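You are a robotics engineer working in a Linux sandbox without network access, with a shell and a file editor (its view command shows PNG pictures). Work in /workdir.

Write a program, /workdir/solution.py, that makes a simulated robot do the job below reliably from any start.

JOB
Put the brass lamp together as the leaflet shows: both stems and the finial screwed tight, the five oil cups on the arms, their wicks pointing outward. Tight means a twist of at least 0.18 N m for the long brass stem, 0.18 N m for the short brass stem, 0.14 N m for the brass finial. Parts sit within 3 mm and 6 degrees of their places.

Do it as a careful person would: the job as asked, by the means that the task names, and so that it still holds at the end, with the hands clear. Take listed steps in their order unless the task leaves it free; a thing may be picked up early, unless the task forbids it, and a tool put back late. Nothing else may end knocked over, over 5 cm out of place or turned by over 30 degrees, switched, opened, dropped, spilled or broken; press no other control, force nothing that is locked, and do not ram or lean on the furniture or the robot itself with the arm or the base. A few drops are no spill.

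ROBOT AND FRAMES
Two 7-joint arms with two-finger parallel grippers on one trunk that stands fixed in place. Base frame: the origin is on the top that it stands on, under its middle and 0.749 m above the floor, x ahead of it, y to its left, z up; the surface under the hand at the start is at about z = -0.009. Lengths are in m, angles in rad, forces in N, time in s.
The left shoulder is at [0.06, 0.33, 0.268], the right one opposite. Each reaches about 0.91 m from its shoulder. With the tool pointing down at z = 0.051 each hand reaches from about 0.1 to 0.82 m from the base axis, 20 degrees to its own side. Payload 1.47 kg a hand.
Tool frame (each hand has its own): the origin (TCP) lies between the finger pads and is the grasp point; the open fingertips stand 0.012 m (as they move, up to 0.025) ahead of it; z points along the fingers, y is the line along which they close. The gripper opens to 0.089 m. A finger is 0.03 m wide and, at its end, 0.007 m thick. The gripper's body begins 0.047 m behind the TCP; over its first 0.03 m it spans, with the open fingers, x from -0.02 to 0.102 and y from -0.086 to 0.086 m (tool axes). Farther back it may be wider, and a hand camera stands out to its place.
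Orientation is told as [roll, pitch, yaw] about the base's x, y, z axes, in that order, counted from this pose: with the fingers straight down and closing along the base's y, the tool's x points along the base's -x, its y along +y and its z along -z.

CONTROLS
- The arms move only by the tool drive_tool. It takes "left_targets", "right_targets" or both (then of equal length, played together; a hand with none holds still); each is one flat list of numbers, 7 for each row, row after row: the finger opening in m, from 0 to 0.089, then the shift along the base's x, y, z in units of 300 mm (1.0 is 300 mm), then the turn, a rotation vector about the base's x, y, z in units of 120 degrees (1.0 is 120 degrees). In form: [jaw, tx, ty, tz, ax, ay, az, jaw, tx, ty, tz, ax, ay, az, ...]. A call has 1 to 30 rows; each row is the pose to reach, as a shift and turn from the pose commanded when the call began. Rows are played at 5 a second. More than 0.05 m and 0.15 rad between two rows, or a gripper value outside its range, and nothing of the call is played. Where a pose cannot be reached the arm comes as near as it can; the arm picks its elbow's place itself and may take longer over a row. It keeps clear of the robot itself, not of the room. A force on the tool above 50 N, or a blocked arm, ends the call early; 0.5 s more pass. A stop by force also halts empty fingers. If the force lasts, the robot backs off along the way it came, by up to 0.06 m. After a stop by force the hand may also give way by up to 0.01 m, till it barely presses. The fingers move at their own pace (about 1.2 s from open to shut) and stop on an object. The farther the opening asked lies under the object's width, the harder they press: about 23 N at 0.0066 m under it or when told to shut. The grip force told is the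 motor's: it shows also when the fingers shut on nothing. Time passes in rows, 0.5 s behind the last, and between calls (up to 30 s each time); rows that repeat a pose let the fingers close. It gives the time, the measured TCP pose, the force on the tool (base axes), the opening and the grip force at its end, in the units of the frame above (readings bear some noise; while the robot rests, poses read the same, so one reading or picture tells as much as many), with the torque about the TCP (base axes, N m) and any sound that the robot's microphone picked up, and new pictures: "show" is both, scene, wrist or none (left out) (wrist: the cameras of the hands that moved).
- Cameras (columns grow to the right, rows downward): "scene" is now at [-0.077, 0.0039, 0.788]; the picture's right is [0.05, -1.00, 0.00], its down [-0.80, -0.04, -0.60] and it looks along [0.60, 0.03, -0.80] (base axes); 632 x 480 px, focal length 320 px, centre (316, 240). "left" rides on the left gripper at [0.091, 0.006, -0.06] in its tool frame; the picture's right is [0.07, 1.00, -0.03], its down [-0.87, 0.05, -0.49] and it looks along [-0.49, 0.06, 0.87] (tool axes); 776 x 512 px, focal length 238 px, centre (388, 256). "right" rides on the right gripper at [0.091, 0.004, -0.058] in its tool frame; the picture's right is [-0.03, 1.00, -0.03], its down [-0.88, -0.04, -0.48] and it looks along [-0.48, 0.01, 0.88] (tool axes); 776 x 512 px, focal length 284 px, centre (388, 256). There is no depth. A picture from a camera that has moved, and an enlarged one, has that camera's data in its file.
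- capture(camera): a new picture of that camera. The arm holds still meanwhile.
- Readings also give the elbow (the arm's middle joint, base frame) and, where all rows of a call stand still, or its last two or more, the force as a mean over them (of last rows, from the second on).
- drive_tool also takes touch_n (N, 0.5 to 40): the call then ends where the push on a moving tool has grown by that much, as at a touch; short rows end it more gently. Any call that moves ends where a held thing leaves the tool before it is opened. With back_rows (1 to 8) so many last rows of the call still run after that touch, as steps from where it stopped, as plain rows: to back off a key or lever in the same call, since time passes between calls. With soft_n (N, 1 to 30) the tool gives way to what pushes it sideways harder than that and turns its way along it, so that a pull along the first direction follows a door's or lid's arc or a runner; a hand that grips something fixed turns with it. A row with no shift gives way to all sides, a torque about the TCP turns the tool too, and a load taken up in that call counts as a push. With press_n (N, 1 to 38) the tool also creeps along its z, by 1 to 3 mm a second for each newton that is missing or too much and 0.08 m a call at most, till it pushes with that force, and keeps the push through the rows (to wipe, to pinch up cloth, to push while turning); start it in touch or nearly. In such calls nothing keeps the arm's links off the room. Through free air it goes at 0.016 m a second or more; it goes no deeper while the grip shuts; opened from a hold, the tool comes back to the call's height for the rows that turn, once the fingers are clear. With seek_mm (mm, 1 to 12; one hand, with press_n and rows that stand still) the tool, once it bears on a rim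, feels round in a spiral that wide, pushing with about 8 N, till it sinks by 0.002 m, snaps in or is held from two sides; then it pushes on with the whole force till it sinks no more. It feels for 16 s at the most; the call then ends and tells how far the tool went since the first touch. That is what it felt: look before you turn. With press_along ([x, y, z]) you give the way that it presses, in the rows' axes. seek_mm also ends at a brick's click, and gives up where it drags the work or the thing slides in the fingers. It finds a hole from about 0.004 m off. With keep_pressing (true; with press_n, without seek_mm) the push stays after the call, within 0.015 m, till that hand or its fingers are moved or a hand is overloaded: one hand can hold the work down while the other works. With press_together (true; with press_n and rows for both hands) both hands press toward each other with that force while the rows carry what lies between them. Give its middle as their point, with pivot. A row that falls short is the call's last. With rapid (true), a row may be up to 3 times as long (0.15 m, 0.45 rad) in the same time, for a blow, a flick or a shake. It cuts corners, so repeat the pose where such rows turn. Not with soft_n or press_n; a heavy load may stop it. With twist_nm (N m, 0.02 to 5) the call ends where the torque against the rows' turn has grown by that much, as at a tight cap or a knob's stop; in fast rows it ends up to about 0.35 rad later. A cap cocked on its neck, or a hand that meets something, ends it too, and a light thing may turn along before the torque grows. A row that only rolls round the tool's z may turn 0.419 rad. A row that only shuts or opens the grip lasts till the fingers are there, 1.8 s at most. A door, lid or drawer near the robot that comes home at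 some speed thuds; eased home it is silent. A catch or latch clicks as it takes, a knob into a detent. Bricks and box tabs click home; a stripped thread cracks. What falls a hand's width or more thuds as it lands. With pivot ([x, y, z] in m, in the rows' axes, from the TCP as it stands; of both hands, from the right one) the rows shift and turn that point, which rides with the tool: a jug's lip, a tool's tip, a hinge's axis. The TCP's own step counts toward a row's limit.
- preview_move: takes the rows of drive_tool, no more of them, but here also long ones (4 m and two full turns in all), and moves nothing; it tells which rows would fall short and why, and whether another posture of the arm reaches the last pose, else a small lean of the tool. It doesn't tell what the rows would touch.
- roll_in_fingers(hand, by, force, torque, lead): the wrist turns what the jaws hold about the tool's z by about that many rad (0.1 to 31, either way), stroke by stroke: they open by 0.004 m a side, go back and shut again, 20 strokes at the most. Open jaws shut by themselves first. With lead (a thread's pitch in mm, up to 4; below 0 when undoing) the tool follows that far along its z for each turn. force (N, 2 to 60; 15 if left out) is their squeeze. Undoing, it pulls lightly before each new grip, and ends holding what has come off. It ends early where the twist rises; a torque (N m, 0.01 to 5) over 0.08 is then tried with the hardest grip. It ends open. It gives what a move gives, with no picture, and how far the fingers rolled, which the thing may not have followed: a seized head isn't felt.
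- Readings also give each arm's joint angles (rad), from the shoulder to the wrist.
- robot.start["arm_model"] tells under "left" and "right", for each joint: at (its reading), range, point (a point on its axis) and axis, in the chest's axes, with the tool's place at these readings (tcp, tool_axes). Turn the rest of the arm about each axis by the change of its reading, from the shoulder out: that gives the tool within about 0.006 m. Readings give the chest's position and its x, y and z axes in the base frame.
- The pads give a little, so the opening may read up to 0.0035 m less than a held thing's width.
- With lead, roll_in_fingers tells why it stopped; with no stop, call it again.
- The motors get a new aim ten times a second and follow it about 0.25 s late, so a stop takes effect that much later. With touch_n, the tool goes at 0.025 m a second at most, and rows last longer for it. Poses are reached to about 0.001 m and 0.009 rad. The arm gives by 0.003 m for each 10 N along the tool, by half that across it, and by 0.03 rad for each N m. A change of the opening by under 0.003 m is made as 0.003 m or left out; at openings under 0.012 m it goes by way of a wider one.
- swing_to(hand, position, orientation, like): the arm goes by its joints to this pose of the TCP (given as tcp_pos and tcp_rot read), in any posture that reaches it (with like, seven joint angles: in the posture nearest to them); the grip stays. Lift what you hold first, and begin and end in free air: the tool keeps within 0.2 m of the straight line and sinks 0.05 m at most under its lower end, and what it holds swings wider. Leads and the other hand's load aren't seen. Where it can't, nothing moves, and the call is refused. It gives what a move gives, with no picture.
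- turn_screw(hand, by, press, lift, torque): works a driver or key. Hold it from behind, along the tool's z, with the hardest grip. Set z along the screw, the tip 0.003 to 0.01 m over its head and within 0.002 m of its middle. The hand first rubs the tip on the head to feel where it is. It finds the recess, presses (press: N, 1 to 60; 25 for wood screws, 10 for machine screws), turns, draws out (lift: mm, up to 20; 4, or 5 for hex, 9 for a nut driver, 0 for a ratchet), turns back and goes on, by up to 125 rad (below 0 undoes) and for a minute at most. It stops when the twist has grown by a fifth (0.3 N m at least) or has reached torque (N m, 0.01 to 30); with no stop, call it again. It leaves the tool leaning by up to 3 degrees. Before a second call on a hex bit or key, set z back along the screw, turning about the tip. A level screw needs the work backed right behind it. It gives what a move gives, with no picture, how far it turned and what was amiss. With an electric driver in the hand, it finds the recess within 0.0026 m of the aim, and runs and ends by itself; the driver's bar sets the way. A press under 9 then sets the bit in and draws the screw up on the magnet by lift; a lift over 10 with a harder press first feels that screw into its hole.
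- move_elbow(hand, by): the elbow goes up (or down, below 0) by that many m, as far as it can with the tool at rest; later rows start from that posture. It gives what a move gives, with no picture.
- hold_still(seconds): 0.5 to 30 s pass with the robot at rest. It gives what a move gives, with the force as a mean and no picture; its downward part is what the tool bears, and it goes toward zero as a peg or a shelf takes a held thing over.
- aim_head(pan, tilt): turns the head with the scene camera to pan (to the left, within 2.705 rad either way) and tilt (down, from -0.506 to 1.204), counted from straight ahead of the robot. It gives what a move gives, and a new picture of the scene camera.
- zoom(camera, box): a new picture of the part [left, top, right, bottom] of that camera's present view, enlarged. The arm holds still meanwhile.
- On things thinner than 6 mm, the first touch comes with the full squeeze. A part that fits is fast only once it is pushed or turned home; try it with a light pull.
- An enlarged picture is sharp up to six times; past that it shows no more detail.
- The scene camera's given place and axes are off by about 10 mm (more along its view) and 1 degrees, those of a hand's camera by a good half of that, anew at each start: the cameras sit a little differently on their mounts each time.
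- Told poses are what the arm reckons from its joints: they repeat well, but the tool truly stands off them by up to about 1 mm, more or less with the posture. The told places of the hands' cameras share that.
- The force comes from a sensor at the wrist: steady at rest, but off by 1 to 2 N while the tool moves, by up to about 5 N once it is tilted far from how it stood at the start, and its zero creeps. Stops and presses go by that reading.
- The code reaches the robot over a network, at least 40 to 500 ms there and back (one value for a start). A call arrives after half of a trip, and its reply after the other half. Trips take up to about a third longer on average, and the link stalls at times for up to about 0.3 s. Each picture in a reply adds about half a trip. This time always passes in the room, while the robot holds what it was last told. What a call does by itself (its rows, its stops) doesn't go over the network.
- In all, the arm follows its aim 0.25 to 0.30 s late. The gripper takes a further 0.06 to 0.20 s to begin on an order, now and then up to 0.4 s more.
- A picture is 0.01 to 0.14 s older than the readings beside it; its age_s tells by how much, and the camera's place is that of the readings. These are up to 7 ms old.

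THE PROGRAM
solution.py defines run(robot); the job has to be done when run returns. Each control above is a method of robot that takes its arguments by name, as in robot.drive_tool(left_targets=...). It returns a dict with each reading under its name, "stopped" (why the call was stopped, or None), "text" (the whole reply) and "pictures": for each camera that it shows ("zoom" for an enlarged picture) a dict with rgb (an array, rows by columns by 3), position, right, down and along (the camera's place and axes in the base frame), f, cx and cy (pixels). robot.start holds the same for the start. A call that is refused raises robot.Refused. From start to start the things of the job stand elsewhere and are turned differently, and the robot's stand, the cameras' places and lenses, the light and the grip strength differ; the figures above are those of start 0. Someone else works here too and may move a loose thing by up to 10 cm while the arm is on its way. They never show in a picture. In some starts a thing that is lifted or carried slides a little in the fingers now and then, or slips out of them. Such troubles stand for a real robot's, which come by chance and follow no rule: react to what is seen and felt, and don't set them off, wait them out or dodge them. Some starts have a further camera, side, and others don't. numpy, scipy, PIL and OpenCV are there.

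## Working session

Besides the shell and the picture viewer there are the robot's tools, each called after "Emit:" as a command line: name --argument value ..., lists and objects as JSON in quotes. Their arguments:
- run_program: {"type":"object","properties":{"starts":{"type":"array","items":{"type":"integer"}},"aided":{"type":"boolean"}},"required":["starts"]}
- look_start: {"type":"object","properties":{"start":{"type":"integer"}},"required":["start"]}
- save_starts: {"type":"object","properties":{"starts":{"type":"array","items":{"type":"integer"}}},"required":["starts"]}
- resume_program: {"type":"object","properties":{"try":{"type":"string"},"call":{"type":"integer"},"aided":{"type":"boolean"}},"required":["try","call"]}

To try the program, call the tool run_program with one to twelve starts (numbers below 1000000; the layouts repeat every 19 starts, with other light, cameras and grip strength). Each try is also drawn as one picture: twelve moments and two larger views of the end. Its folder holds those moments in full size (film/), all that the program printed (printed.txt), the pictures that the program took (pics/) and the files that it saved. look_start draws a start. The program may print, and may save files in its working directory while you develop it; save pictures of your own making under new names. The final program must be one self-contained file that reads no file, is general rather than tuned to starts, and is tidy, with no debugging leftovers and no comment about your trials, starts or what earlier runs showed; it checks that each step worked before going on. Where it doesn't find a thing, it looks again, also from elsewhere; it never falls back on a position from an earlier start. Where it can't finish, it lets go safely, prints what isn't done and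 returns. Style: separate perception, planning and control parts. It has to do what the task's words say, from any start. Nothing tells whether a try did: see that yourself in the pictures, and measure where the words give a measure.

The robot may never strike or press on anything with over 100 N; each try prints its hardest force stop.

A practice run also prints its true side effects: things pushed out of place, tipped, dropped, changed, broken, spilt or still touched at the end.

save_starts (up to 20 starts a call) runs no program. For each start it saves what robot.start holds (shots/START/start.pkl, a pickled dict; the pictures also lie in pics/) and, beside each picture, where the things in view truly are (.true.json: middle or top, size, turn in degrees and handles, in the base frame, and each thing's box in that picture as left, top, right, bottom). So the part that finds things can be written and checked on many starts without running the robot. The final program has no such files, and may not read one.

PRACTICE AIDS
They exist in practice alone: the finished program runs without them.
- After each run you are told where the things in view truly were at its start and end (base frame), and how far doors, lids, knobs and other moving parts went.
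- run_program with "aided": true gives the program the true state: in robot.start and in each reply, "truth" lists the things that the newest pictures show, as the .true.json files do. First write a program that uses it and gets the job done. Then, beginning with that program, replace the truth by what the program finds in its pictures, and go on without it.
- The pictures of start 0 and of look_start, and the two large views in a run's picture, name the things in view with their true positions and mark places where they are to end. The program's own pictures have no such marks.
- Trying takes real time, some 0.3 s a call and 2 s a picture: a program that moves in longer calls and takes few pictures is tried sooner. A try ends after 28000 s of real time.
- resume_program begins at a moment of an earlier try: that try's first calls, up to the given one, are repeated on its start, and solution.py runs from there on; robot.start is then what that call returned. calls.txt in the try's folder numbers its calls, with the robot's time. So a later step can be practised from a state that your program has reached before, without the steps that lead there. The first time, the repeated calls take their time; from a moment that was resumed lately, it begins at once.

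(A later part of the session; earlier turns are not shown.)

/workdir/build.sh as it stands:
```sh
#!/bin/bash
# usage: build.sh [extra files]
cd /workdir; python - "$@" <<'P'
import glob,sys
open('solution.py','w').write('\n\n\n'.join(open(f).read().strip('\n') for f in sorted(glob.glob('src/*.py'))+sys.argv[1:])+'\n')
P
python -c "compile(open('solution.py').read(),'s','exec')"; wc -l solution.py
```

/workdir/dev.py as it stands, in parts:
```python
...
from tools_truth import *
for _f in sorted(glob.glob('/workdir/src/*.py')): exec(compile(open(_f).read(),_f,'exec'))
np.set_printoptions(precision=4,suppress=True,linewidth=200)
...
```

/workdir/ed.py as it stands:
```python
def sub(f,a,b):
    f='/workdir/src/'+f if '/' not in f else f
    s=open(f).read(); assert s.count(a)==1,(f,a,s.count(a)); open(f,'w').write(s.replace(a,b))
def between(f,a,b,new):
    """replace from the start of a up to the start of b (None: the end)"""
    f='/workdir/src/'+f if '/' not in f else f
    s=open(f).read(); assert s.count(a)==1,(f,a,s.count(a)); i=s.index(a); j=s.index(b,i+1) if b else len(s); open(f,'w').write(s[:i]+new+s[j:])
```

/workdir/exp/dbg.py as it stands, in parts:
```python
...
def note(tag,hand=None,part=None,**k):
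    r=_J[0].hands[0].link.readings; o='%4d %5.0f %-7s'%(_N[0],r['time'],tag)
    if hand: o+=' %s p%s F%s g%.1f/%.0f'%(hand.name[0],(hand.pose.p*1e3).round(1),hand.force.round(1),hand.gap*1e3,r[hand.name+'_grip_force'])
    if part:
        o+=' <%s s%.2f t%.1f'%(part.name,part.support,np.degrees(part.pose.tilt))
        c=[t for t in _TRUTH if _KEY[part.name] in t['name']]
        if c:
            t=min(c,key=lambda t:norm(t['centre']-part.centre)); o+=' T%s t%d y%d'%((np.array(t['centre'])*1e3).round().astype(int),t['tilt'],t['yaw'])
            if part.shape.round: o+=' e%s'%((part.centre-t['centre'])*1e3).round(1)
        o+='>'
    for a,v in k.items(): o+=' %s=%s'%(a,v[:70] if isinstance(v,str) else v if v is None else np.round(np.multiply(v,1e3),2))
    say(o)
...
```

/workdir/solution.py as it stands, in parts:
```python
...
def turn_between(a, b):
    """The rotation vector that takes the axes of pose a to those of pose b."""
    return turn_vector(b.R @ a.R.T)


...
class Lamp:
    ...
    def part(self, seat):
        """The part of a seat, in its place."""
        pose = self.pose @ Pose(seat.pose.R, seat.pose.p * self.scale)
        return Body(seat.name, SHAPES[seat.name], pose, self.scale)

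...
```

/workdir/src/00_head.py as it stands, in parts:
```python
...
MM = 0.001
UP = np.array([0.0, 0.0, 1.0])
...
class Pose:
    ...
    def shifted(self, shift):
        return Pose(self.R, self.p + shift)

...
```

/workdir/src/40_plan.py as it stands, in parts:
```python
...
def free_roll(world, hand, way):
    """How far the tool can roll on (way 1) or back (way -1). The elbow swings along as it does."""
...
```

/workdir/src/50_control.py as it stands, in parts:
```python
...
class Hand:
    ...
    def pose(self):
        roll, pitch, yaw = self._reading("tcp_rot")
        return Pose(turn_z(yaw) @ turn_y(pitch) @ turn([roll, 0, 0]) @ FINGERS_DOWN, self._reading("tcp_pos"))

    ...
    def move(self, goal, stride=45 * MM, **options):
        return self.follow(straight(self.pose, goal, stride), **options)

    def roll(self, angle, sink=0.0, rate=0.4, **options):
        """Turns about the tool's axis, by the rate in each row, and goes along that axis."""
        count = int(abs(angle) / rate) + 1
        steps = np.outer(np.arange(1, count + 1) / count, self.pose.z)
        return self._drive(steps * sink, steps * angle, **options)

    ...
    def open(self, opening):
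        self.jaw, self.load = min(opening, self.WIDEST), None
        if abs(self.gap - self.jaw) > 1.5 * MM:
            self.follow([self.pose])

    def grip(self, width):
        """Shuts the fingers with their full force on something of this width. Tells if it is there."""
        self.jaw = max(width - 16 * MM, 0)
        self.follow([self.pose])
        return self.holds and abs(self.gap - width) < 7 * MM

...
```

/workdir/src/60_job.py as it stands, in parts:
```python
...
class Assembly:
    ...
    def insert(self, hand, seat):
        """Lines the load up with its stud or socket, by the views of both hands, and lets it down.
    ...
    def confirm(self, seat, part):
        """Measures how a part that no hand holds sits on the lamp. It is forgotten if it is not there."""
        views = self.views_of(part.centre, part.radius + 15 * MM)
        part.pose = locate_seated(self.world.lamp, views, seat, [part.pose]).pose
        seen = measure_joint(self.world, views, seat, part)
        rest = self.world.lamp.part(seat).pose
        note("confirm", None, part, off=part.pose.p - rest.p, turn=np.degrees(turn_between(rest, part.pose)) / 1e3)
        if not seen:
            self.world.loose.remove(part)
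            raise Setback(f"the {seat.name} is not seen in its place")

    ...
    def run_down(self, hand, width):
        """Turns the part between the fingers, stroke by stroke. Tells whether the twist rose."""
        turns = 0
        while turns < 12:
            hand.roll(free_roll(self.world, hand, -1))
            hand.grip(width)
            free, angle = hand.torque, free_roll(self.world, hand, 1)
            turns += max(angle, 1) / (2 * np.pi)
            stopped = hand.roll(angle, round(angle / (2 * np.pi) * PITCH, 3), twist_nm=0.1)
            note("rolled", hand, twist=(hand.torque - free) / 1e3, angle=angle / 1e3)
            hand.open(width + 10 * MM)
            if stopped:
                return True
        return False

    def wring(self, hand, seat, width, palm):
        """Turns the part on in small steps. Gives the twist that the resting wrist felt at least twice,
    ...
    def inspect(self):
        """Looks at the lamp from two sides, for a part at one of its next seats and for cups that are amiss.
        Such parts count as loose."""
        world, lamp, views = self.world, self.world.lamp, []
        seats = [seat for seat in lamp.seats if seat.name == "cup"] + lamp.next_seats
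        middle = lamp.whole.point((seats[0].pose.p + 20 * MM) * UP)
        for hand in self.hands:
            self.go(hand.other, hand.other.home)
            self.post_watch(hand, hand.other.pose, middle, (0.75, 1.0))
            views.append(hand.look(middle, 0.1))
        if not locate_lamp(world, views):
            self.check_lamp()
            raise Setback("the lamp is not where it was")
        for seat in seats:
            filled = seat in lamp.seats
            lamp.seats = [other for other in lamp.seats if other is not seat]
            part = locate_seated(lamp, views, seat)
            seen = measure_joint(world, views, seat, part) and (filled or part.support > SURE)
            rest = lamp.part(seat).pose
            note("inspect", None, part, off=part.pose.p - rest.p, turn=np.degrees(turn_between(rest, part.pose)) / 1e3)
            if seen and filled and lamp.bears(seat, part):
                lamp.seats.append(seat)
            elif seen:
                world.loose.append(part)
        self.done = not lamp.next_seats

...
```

```bash
cd /workdir && cat > tmp/e48.py <<'E'
import sys; sys.path.insert(0,'.')
from ed import *
between('60_job.py','    def wring(','    # ---- the whole job','''    def wring(self, hand, seat, width, palm):
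        """Turns the part on in small steps. Tells by how much the twist that the resting wrist felt,
        twice at least, has passed the one that makes the part tight."""
        hand.roll(np.clip(free_roll(self.world, hand, 1) - 1.5, free_roll(self.world, hand, -1), 0))
        free, press, excess = hand.torque, {}, np.zeros(0)
        if palm:
            hand.move(hand.pose.shifted(-10 * MM * UP), 1.3 * MM, touch_n=3)
            press = {"press_n": 12, "keep_pressing": True}
        hand.grip(width)
        while len(excess) < 40 and (excess > 0.1).sum() < 2 and (excess > 0.06).sum() < (3 if palm else 9):
            hand.roll(np.radians(2), **press)
            excess = np.append(excess, (hand.torque - free)[2] - seat.twist)
        note("tight", hand, twists=(excess + seat.twist) / 1e3, palm=str(palm))
        hand.open(width + 10 * MM)
        return np.sort(excess)[-2]

    def tighten(self, hand, seat, width):
        """Tells whether the part could be turned well past tight. If a stem slips between the pads or
        takes the foot along too soon, the palm presses on its stud as well."""
        return (self.wring(hand, seat, width, palm=False) > 0.06
                or self.wring(hand, seat, width, palm=seat.name != "finial") > 0.035)

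''')
E
python tmp/e48.py; ./build.sh exp/dbg.py; sed -n 1,248p src/10_shapes.py
```

```text
2317 solution.py
# ======================================================================================
# Shapes
# ======================================================================================
# A solid tells the signed distance of points from it, points on its skin, which points it hides
# from an eye, and its outline as seen from there: rows of a point, the direction across the edge
# (outward on a silhouette) and a sign: 1 on a silhouette of brass, 0 on any other edge.


def segment_distance(points, a, b):
    along = np.clip((points - a) @ (b - a) / ((b - a) @ (b - a)), 0, 1)
    return norm(points - a - along[..., None] * (b - a))


def spaced(a, b, spacing):
    """Evenly spread points between a and b."""
    count = max(1, round(norm(b - a) / spacing))
    return a + np.outer((np.arange(count) + 0.5) / count, b - a)


def outline_rows(points, across, sign):
    rows = np.empty((len(points), 7))
    rows[:, :3], rows[:, 3:6], rows[:, 6] = points, across, sign
    return rows


def revolve(r, z, angles):
    return np.stack(np.broadcast_arrays(r * np.cos(angles), r * np.sin(angles), z), -1)


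class Lathe:
    """A turned brass solid; its profile of (radius, height) runs counter-clockwise."""

    CELL, MARGIN, CREASE = 0.2 * MM, 15 * MM, np.radians(29)
    brass = True

    def __init__(self, *profile):
        self.profile = np.array(profile, float) * MM
        steps = unit(np.diff(self.profile, axis=0))
        self.normals = np.stack([steps[:, 1], -steps[:, 0]], 1)
        low, high = self.profile[:, 1].min(), self.profile[:, 1].max()
        self.centre = np.array([0, 0, (low + high) / 2])
        self.radius = norm(self.profile - self.centre[1:]).max()
        self.corner = np.array([0, low - self.MARGIN])

    @cached_property
    def _field(self):
        cells = (self.profile - self.corner) / self.CELL
        size = (cells.max(0) + self.MARGIN / self.CELL).astype(int)
        inside = np.zeros(size[::-1], np.uint8)
        cv2.fillPoly(inside, [np.round(cells * 16).astype(np.int32)], 1, shift=4)
        outer = cv2.distanceTransform(1 - inside, cv2.DIST_L2, cv2.DIST_MASK_PRECISE)
        inner = cv2.distanceTransform(inside, cv2.DIST_L2, cv2.DIST_MASK_PRECISE)
        return (outer - inner + inside) * self.CELL

    def distance(self, points):
        r = np.hypot(points[..., 0], points[..., 1]) / self.CELL + 0.5
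        z = (points[..., 2] - self.corner[1]) / self.CELL + 0.5
        row, column = z.clip(0, self._field.shape[0] - 1), r.clip(0, self._field.shape[1] - 1)
        beyond = np.hypot(z - row, r - column) * self.CELL
        return self._field[row.astype(int), column.astype(int)] + beyond

    def skin(self, spacing):
        rings = [self.profile] + [spaced(a, b, spacing) for a, b in itertools.pairwise(self.profile)
                                  if norm(b - a) > spacing]
        return np.vstack([revolve(r, z, circle(int(2 * np.pi * r / spacing) + 1))
                          for r, z in np.vstack(rings)])

    def hides(self, points, eye, _margin):
        (r0, z0), (dr, dz) = self.profile[:-1].T, np.diff(self.profile, axis=0).T
        rays = eye - points
        rise = np.where(np.abs(rays[:, 2:]) < 1e-6, 1e-6, rays[:, 2:])
        t0, dt = (z0 - points[:, 2:]) / rise, dz / rise
        x0, y0 = points[:, :1] + t0 * rays[:, :1], points[:, 1:2] + t0 * rays[:, 1:2]
        dx, dy = dt * rays[:, :1], dt * rays[:, 1:2]
        a, b, c = dx * dx + dy * dy - dr * dr, x0 * dx + y0 * dy - r0 * dr, x0 * x0 + y0 * y0 - r0 * r0
        square = b * b - a * c
        share = (np.multiply.outer((-1, 1), np.sqrt(np.abs(square))) - b) / (a + 1e-20)
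        ahead = (t0 + share * dt) * norm(rays)[:, None] > 0.5 * MM
        return ((square > 0) & (share >= 0) & (share <= 1) & ahead).any((0, 2))

    def outline(self, eye, spacing):
        reach, bearing = np.hypot(eye[0], eye[1]) + 1e-9, heading(eye)
        rows = []
        for (a, b), (nr, nz) in zip(itertools.pairwise(self.profile), self.normals):
            offset = nr * a[0] - nz * (eye[2] - a[1])
            if nr > 0 and abs(offset) < nr * reach:
                r, z = spaced(a, b, spacing).T
                for side in (-1, 1):
                    angle = bearing + side * np.arccos(offset / (nr * reach))
                    rows.append(outline_rows(revolve(r, z, angle), revolve(nr, nz, angle), 1))
        counts = (2 * np.pi * self.profile[1:-1, 0] / spacing).astype(int) + 1
        ring = np.repeat(np.arange(len(counts)), counts)
        angles = np.concatenate([circle(count) for count in counts])
        points = revolve(*self.profile[ring + 1].T, angles)
        before, after = (revolve(*self.normals[ring + i].T, angles) for i in (0, 1))
        facing = [((eye - points) * normal).sum(1) > 0 for normal in (before, after)]
        convex = (np.cross(after, before) * revolve(1, 0, angles + np.pi / 2)).sum(1) > 0
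        silhouette = (facing[0] != facing[1]) & convex
        crease = facing[0] & facing[1] & ((before * after).sum(1) < np.cos(self.CREASE))
        across = unit(np.cross(revolve(1, 0, angles + np.pi / 2), eye - points))
        across *= np.sign((across * (before + after)).sum(1) + 1e-12)[:, None]
        rows.append(outline_rows(points, across, silhouette)[silhouette | crease])
        return np.vstack(rows)


class Rod:
    """A round rod along a line with bends."""

    def __init__(self, thickness, *line, brass=True):
        self.half, self.line, self.brass = thickness * MM / 2, np.array(line, float) * MM, brass
        self.centre = (self.line.min(0) + self.line.max(0)) / 2
        self.radius = norm(self.line - self.centre).max() + self.half

    def distance(self, points):
        pieces = [segment_distance(points, a, b) for a, b in itertools.pairwise(self.line)]
        return np.min(pieces, 0) - self.half

    def skin(self, spacing):
        points = []
        for a, b in itertools.pairwise(self.line):
            ring = revolve(self.half, 0, circle(int(2 * np.pi * self.half / spacing) + 3))
            middle = np.vstack([a, spaced(a, b, spacing), b])
            points.append((middle[:, None] + ring @ turn_onto(UP, b - a).T).reshape(-1, 3))
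        return np.vstack(points)

    def hides(self, points, eye, margin):
        rays, hidden = unit(eye - points), np.zeros(len(points), bool)
        for a, b in itertools.pairwise(self.line):
            aside = b - a - (rays @ (b - a))[:, None] * rays
            share = (((points - a) * aside).sum(1) / ((aside ** 2).sum(1) + 1e-12)).clip(0, 1)
            ahead = ((a + np.outer(share, b - a) - points) * rays).sum(1).clip(0)
            hidden |= segment_distance(points + ahead[:, None] * rays, a, b) < self.half + margin
        return hidden

    def outline(self, eye, spacing):
        rows = []
        for a, b in itertools.pairwise(self.line):
            middle, side = spaced(a, b, spacing), unit(np.cross(b - a, eye - a))
            rows += [outline_rows(middle + self.half * way, way, self.brass) for way in (side, -side)]
        return np.vstack(rows)


class Block:
    """A box, given by its spans along x, y and z."""

    brass = False

    def __init__(self, x, y, z):
        self.spans = np.sort(np.array([x, y, z], float)) * MM
        self.centre, self.half = self.spans.mean(1), np.ptp(self.spans, axis=1) / 2
        self.radius = norm(self.half)

    def distance(self, points):
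        over = np.abs(points - self.centre) - self.half
        return norm(np.maximum(over, 0)) + np.minimum(over.max(-1), 0)

    def skin(self, spacing):
        ticks = [np.linspace(a, b, int((b - a) / spacing) + 2) for a, b in self.spans]
        points = np.stack(np.meshgrid(*ticks), -1).reshape(-1, 3)
        return points[self.distance(points) > -1e-9]

    def hides(self, points, eye, margin):
        walls = self.centre + np.multiply.outer((-1, 1), self.half + margin)
        crossings = (walls[:, None] - points) / (eye - points + 1e-12)
        return crossings.min(0).max(1).clip(0) < crossings.max(0).min(1).clip(max=1)

    def outline(self, eye, spacing):
        rows, axes = [np.empty((0, 7))], np.eye(3)
        for i, s, t in itertools.product(range(3), (-1, 1), (-1, 1)):
            first, second = s * axes[i - 1], t * axes[i - 2]
            middle = self.centre + (first + second) * self.half
            if (first @ (eye - middle) > 0) != (second @ (eye - middle) > 0):
                points = spaced(middle - axes[i] * self.half, middle + axes[i] * self.half, spacing)
                across = unit(np.cross(axes[i], eye - middle))
                rows.append(outline_rows(points, across * np.sign(across @ (first + second)), 0))
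        return np.vstack(rows)


class Shape:
    """Solids, each at its place. A piece is a solid or a shape, alone or paired with a pose."""

    def __init__(self, *pieces):
        self.solids = []
        for piece in pieces:
            piece, pose = piece if isinstance(piece, tuple) else (piece, Pose())
            inner = piece.solids if isinstance(piece, Shape) else [(piece, Pose())]
            self.solids += [(solid, pose @ place) for solid, place in inner]
        self.round = all(isinstance(solid, Lathe) for solid, _ in self.solids)
        self.brass = self.solids[0][0].brass

    def distance(self, points):
        return np.min([solid.distance(pose.into(points)) for solid, pose in self.solids], 0)

    @lru_cache(None)
    def skin(self, spacing, brass=None):
        """Points on the solids: on all, or only on those that are, or are not, of brass."""
        return np.vstack([np.empty((0, 3))] + [pose.out(solid.skin(spacing)) for solid, pose in self.solids
                                               if brass in (None, solid.brass)])

    @cached_property
    def centre(self):
        points = self.skin(10 * MM)
        return (points.min(0) + points.max(0)) / 2

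    @cached_property
    def radius(self):
        return norm(self.skin(10 * MM) - self.centre).max()

    def hides(self, points, eye, margin):
        """Which of the points have this shape, grown by the margin, between them and the eye."""
        return np.any([solid.hides(pose.into(points), pose.into(eye), margin)
                       for solid, pose in self.solids], 0)

    def outline(self, eye, spacing):
        rows = []
        for solid, pose in self.solids:
            own = solid.outline(pose.into(eye), spacing)
            rows.append(outline_rows(pose.out(own[:, :3]), own[:, 3:6] @ pose.R.T, own[:, 6]))
        rows = np.vstack(rows)
        return rows[~self.hides(rows[:, :3] + 0.02 * MM * rows[:, 3:6], eye, -0.25 * MM)]


ARM_PLACES = [Pose(turn_z(angle), revolve(62.9 * MM, 0, angle)) for angle in circle(5)]
SOCKET = Lathe((0, 0), (7.4, 0), (7.4, 17.8), (4.6, 17.8), (3.3, 16.4), (3.3, 5), (0, 5))
ARM = Rod(5.9, (-51, 0, 9.2), (-43, 0, 12.7), (-35, 0, 11.5), (-21, 0, 4.9), (-7, 0, 7.9))
NUT = (0, 14), (4.2, 14), (4.2, 1), (5.3, 0)
SHAPES = {
    "foot": Shape(Lathe((0, 0), (65, 0), (65, 4.6), (59, 7), (57.4, 12.2), (40, 18.1), (23.9, 26.7),
                        (16.3, 34.6), (18, 38.1), (14.3, 42.5), (3.6, 42.5), (3.6, 73.7), (2.7, 75), (0, 75))),
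    "dish": Shape(Lathe((4.3, 0), (41.4, 0), (56.8, 11.6), (56.8, 13.2), (52, 11), (39.4, 2.3),
                        (14.1, 2.3), (14.1, 20), (4.3, 20), (4.3, 0))),
    "long stem": Shape(Lathe(*NUT, (15.1, 0), (15.1, 20.3), (10.3, 24.4), (15.6, 37.2), (15.6, 42.6),
                             (9.4, 55), (14.1, 57.9), (14.1, 63.3), (3.6, 63.3), (3.6, 88.2), (2.7, 89.5),
                             (0, 89.5))),
    "collar": Shape(Lathe((4.3, 0), (16.3, 0), (21.2, 3.4), (21.2, 10.5), (16.2, 14), (4.3, 14), (4.3, 0))),
    "short stem": Shape(Lathe(*NUT, (14.1, 0), (14.1, 20.1), (8.7, 25.4), (11.3, 31.9), (8.9, 38.7),
                              (13, 41.8), (13, 46.9), (3.6, 46.9), (3.6, 75.9), (2.7, 77.2), (0, 77.2))),
    "wheel": Shape(Lathe((4.3, 0), (13.1, 0), (13.1, 17.9), (4.3, 17.9), (4.3, 0)),
                   *[(Shape(ARM, SOCKET), place) for place in ARM_PLACES]),
    "finial": Shape(Lathe(*NUT, (13.4, 0), (13.4, 19.9), (5.9, 24.2), (10.6, 31.5), (11.6, 35.2),
                          (9.7, 39.4), (0.7, 57), (0, 57))),
    "cup": Shape(Lathe((0, 0), (1.8, 0), (2.9, 1.3), (2.9, 10.9), (13, 15.3), (16.7, 20.8), (16.7, 30),
                       (15.3, 30), (15.3, 22.5), (12.1, 16.9), (0, 16.9)),
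                 Rod(3.9, (15.2, -5.4, 27.5), (25.5, 0, 27.5), (15.2, 5.4, 27.5)),
                 Rod(3.5, (-2.9, 0, 19.3), (8.5, 0, 22.5), (14.9, 0, 31.8), (27, 0, 32.8), brass=False)),
}
PEG = 10.9 * MM
TRAY_HULL = Shape(Block((-120, 120), (-140, 140), (4, 15)))
```

```bash
cd /workdir && cat src/20_fit.py
```

```text
# ======================================================================================
# Perception
# ======================================================================================


BRIGHT, YELLOW, RED = range(3)


def channels(rgb):
    """Brightness, yellowness and redness, as logarithms."""
    red, green, blue = np.moveaxis(np.log(rgb + 12), -1, 0)
    return np.stack([np.log(rgb.mean(-1) + 25), green - blue, red - green], -1)


class Lens:
    """What is learnt of a hand camera: how it sits off its told place, and the table's colour in it."""

    def __init__(self):
        self.mount, self.wood = Pose(), np.zeros(3, np.float32)


class View:
    """A picture of a hand camera. The blockers are the robot's hands as they stood."""

    COARSE = 6

    def __init__(self, picture, lens, blockers):
        self.rgb, self.f = picture["rgb"], picture["f"]
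        self.middle = np.array([picture["cx"], picture["cy"]]) - 0.5
        self.size = np.array(self.rgb.shape[1::-1])
        axes = np.stack([picture["right"], picture["down"], picture["along"]], 1)
        self.told = Pose(turn(turn_vector(axes)), picture["position"])
        self.lens, self.blockers = lens, blockers

    @property
    def camera(self):
        return self.told @ self.lens.mount

    @cached_property
    def levels(self):
        """The picture at full size and halved repeatedly."""
        levels = [cv2.GaussianBlur(self.rgb.astype(np.float32), (0, 0), 0.7)]
        for _ in range(3):
            levels.append(cv2.pyrDown(levels[-1]))
        return levels

    @cached_property
    def free(self):
        """A coarse mask of the picture: 1 where no hand is in the way."""
        pixels = np.indices(self.size // self.COARSE + 1).T * self.COARSE
        rays = np.dstack([(pixels.clip(3, self.size - 4) - self.middle) / self.f, np.ones(pixels.shape[:2])])
        seen = self.sees(self.camera.out(rays.reshape(-1, 3)))
        return cv2.erode(seen.reshape(rays.shape[:2]).astype(np.uint8), np.ones((3, 3)))

    def pixels(self, points, camera=None):
        local = (camera or self.camera).into(points)
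        return self.middle + self.f * local[..., :2] / np.maximum(local[..., 2:], MM)

    def holds(self, pixels, border=2):
        return ((pixels >= border) & (pixels < self.size - 1 - border)).all(-1)

    def sample(self, pixels, step=1.0):
        """The colours at a grid of pixels that lie about one step apart."""
        level = int(np.clip(np.log2(step) + 0.4, 0, 3))
        grid = (pixels / 2 ** level).clip(-1e4, 1e4).astype(np.float32)
        return cv2.remap(self.levels[level], grid, None, cv2.INTER_LINEAR, borderMode=cv2.BORDER_REPLICATE)

    def pixel_size(self, point):
        return self.camera.into(point)[2] / self.f

    def sees(self, points, others=(), camera=None):
        """Which points are in the picture, with no hand and none of the other bodies before them."""
        camera = camera or self.camera
        seen, rays = self.holds(self.pixels(points, camera)), unit(points - camera.p)
        for body in [*self.blockers, *others]:
            margin = 2 * MM if body in self.blockers else 0.3 * MM
            near = seen & (norm(np.cross(rays, body.centre - camera.p)) < body.radius + 3 * MM)
            if near.any():
                seen[near] = ~body.shape.hides(body.local(points[near]), body.local(camera.p), margin)
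        return seen


def behind(points, eye):
    return points + 0.2 * unit(points - eye)


def hidden_share(points, eye, bodies):
    return np.any([body.shape.hides(body.local(points), body.local(eye), 2 * MM) for body in bodies], 0).mean()


class Edges:
    """The edges that a picture shows across a body's expected outline, up to a reach from it.
    At a long reach only the rim between the brass and its ground counts."""

    STEPS = 9

    def __init__(self, body, view, camera, others, reach):
        self.body, self.view = body, view
        self.grain = max(view.pixel_size(body.centre), 0.12 * MM)
        spacing = max(1.5 * self.grain, body.radius / 40, reach / 3)
        eye = body.local(camera.p)
        rows = body.shape.outline(eye, spacing)
        coarse = reach > 6.5 * MM and body.shape.brass
        if coarse:
            rows = rows[~body.shape.hides(behind(rows[:, :3] + MM * rows[:, 3:6], eye), eye, 0)]
        rows = rows[view.sees(body.point(rows[:, :3]), others, camera)]
        self.local, self.count = rows[:, :3], len(rows)
        if not self.count:
            return
        points = body.point(self.local)
        self.start = view.pixels(points, camera)
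        along = np.cross(rows[:, 3:6] @ body.pose.R.T, unit(points - camera.p))
        along = unit(view.pixels(points + 0.1 * MM * along, camera) - self.start)
        self.across = along[:, ::-1] * [-1, 1]
        self.pixel = view.pixel_size(body.centre)
        self.step = max(0.8 * self.grain, reach / self.STEPS) / self.pixel
        offsets = np.arange(-self.STEPS - 2, self.STEPS + 3) * self.step
        line = self.start[:, None] + offsets[:, None] * self.across[:, None]
        lines = np.array([view.sample(line + side * self.step * along[:, None], self.step)
                          for side in (-1.5, 0, 1.5)])
        # Taken on a faded copy, the logarithms don't pull a blurred edge to its dark side.
        fade = 1 if coarse else 0.1
        left, middle, right = channels(fade * lines + (1 - fade) * lines[1].mean(1, keepdims=True)) / fade
        mean = (left + middle + right) / 3
        slope, drift = mean[:, 2:] - mean[:, :-2], (right - left)[:, 1:-1] / 1.5
        slope[..., YELLOW] *= 1 - 0.7 * rows[:, 6:] * np.sign(slope[..., YELLOW])
        if coarse:
            slope, drift = slope * (0, 0.5, 0), drift * (0, 0.5, 0)
        height = norm(slope)
        low, peak, high = height[:, :-2], height[:, 1:-1], height[:, 2:]
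        clear = np.maximum(peak - 1.2 * norm(drift)[:, 1:-1] - 0.01, 0) * (peak > low) * (peak >= high)
        self.strength = clear ** 2 / (clear ** 2 + 0.1 ** 2)
        between = (high - low) / np.maximum(2 * (2 * peak - low - high), 1e-6)
        self.offsets = offsets[2:-2] + between.clip(-0.5, 0.5) * self.step

    def misfit(self, camera, blur):
        """For each outline point: its place, the way across its edge, how far the picture's edge
        lies that way, and how sure that is."""
        points = self.body.point(self.local)
        moved = ((self.view.pixels(points, camera) - self.start) * self.across).sum(1)
        apart = self.offsets - moved[:, None]
        weights = self.strength * np.exp(-0.5 * (apart / max(blur, 0.8 * self.grain) * self.pixel) ** 2)
        apart = (weights ** 2 * apart).sum(1) / ((weights ** 2).sum(1) + 1e-12)
        local = camera.into(points)
        slope = np.column_stack([self.across, -(self.across * local[:, :2]).sum(1) / local[:, 2]])
        apart *= local[:, 2] / self.view.f / norm(slope)
        return points, unit(slope) @ camera.R.T, apart, weights.max(1)


FREE = (10 * MM, 10 * MM, 10 * MM, 0.3, 0.3, 0.3)
RESTING = (10 * MM, 10 * MM, 4 * MM, 0.2, 0.2, 0.3)
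UPRIGHT = (10 * MM, 10 * MM, 10 * MM, 0.002, 0.002, 0.2)
SLIDING = (10 * MM, 10 * MM, 0.05 * MM, 1e-4, 1e-4, 0.2)
KNOWN = (3 * MM, 3 * MM, 0.05 * MM, 0.02, 0.02, 0.2)
HELD = (1.5 * MM, 1.5 * MM, 1.5 * MM, 0.1, 0.1, 0.1)
UNTURNED = (0.3 * MM, 0.3 * MM, 0.3 * MM, 1e-4, 1e-4, 1e-4)
NEARLY_FIXED = (0.5 * MM, 0.5 * MM, 0.05 * MM, 1e-4, 1e-4, 0.002)


class Fit:
    """Moves bodies till their outlines lie on the edges in some views.

    Each body comes with the doubt in its pose: three shifts and three turns about the base's axes.
    Each view may shift a little, since an arm knows its place only so well. With calibrate, the
    cameras' mounts and the size of the brass parts are fitted too."""

    VIEW_DOUBT, MOUNT_DOUBT, SCALE_DOUBT = 0.5 * MM, (6 * MM,) * 3 + (0.012,) * 3, 0.05

    def __init__(self, doubts, views, others=(), calibrate=False):
        self.bodies, self.views, self.others = list(doubts), views, list(others)
        self.first = [(body.pose, body.centre, body.scale) for body in self.bodies]
        self.first_mounts, self.calibrate = {view.lens: view.lens.mount for view in views}, calibrate
        shared = np.r_[self.SCALE_DOUBT, self.MOUNT_DOUBT * 2] * (1 if calibrate else 1e-4)
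        self.prior = np.concatenate([shared, *doubts.values(), [self.VIEW_DOUBT] * 3 * len(views)]) ** -2.0
        self.x = np.zeros(len(self.prior))

    def _mount_slots(self, lens):
        return 1 + 6 * list(self.first_mounts).index(lens) + np.arange(6)

    def _body_slots(self, body):
        return 13 + 6 * self.bodies.index(body) + np.arange(6)

    def _view_slots(self, view):
        return 13 + 6 * len(self.bodies) + 3 * self.views.index(view) + np.arange(3)

    def _camera(self, view):
        return view.camera.shifted(self.x[self._view_slots(view)])

    def _apply(self):
        for lens, mount in self.first_mounts.items() if self.calibrate else ():
            change = self.x[self._mount_slots(lens)]
            lens.mount = mount @ Pose(turn(change[3:]), change[:3])
        for body, (pose, centre, scale) in zip(self.bodies, self.first):
            change = self.x[self._body_slots(body)]
            R = turn(change[3:])
            R = turn_onto(pose.z, R @ pose.z) if body.shape.round else R
            body.pose = pose.turned(R, centre).shifted(change[:3])
            body.scale = scale * (1 + self.x[0] * body.shape.brass)

    def _find_edges(self, reach):
        found = []
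        for body, view in itertools.product(self.bodies, self.views):
            camera = self._camera(view)
            pixel = view.pixel_size(body.centre)
            if pixel * view.f < 30 * MM or not view.holds(view.pixels(body.centre), -body.radius / pixel):
                continue
            others = [other for other in self.bodies + self.others if other is not body and
                      segment_distance(other.centre, body.centre, camera.p) < body.radius + other.radius]
            found.append(Edges(body, view, camera, others, reach))
        return [edges for edges in found if edges.count > 8]

    def _improve(self, blur):
        matrix, vector = np.diag(self.prior), -self.prior * self.x
        for edges in self.edges:
            body, camera = edges.body, self._camera(edges.view)
            points, way, apart, weight = edges.misfit(camera, blur)
            rows = np.column_stack([
                (way * (points - body.pose.p)).sum(1) * body.shape.brass,
                -way @ camera.R, -np.cross(points - camera.p, way) @ camera.R,
                way, np.cross(points - body.centre, way), -way])
            slots = np.r_[0, self._mount_slots(edges.view.lens), self._body_slots(body),
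                          self._view_slots(edges.view)]
            weighted = rows.T * weight / (edges.grain ** 2 + blur ** 2)
            matrix[np.ix_(slots, slots)] += weighted @ rows
            vector[slots] += weighted @ apart
        self.x += np.linalg.solve(matrix, vector)
        self._apply()

    def run(self, *reaches):
        """Fits in rounds, each looking for edges within its reach (in millimetres)."""
        for reach in np.multiply(reaches, MM):
            self.edges = self._find_edges(reach)
            for share in (0.5, 0.45, 0.4, 0.33, 0.27, 0.2, 0.2):
                self._improve(share * reach)
        for body in self.bodies:
            weights = self.weights(body)
            body.support = float(weights.sum() / (len(weights) + 5))
        return self

    def weights(self, body):
        """How surely each point of the body's visible outline lies on an edge."""
        return np.concatenate([[], *[edges.misfit(self._camera(edges.view), 0.5 * MM)[3]
                                     for edges in self.edges if edges.body is body]])
```

```bash
cd /workdir && cat > tmp/e49.py <<'E'
import sys; sys.path.insert(0,'.')
from ed import *
sub('60_job.py','''        rest = self.world.lamp.part(seat).pose
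        note("confirm", None, part, off=part.pose.p - rest.p, turn=np.degrees(turn_between(rest, part.pose)) / 1e3)
''','''        note("confirm", None, part, rest=self.world.lamp.part(seat).pose)
''')
sub('60_job.py','''            rest = lamp.part(seat).pose
            note("inspect", None, part, off=part.pose.p - rest.p, turn=np.degrees(turn_between(rest, part.pose)) / 1e3)
''','''            note("inspect", None, part, rest=lamp.part(seat).pose)
''')
sub('60_job.py','free, angle = hand.torque, free_roll(self.world, hand, 1)','angle = free_roll(self.world, hand, 1)')
sub('60_job.py','twist=(hand.torque - free) / 1e3, angle','angle')
sub('/workdir/exp/dbg.py','''    if part:
''','''    if 'rest' in k:
        rest=k.pop('rest'); k.update(off=part.pose.p-rest.p,turn=np.degrees(turn_between(rest,part.pose))/1e3)
    if part:
''')
E
python tmp/e49.py
cat > build.sh <<'E'
#!/bin/bash
# usage: build.sh [extra files]; with none, the note lines are left out
cd /workdir; python - "$@" <<'P'
import glob,sys,re
s='\n\n\n'.join(open(f).read().strip('\n') for f in sorted(glob.glob('src/*.py'))+sys.argv[1:])+'\n'
if len(sys.argv)==1: s=re.sub(r'(?m)^ *note\(.*\n','',s)
open('solution.py','w').write(s)
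P
python -c "compile(open('solution.py').read(),'s','exec')"; wc -l solution.py
E
./build.sh; grep -c "note" solution.py; awk 'length>120' solution.py; python -m pyflakes solution.py 2>&1 | head; ./build.sh exp/dbg.py
```

```text
2258 solution.py
0
python3.13: No module named pyflakes
2317 solution.py
```

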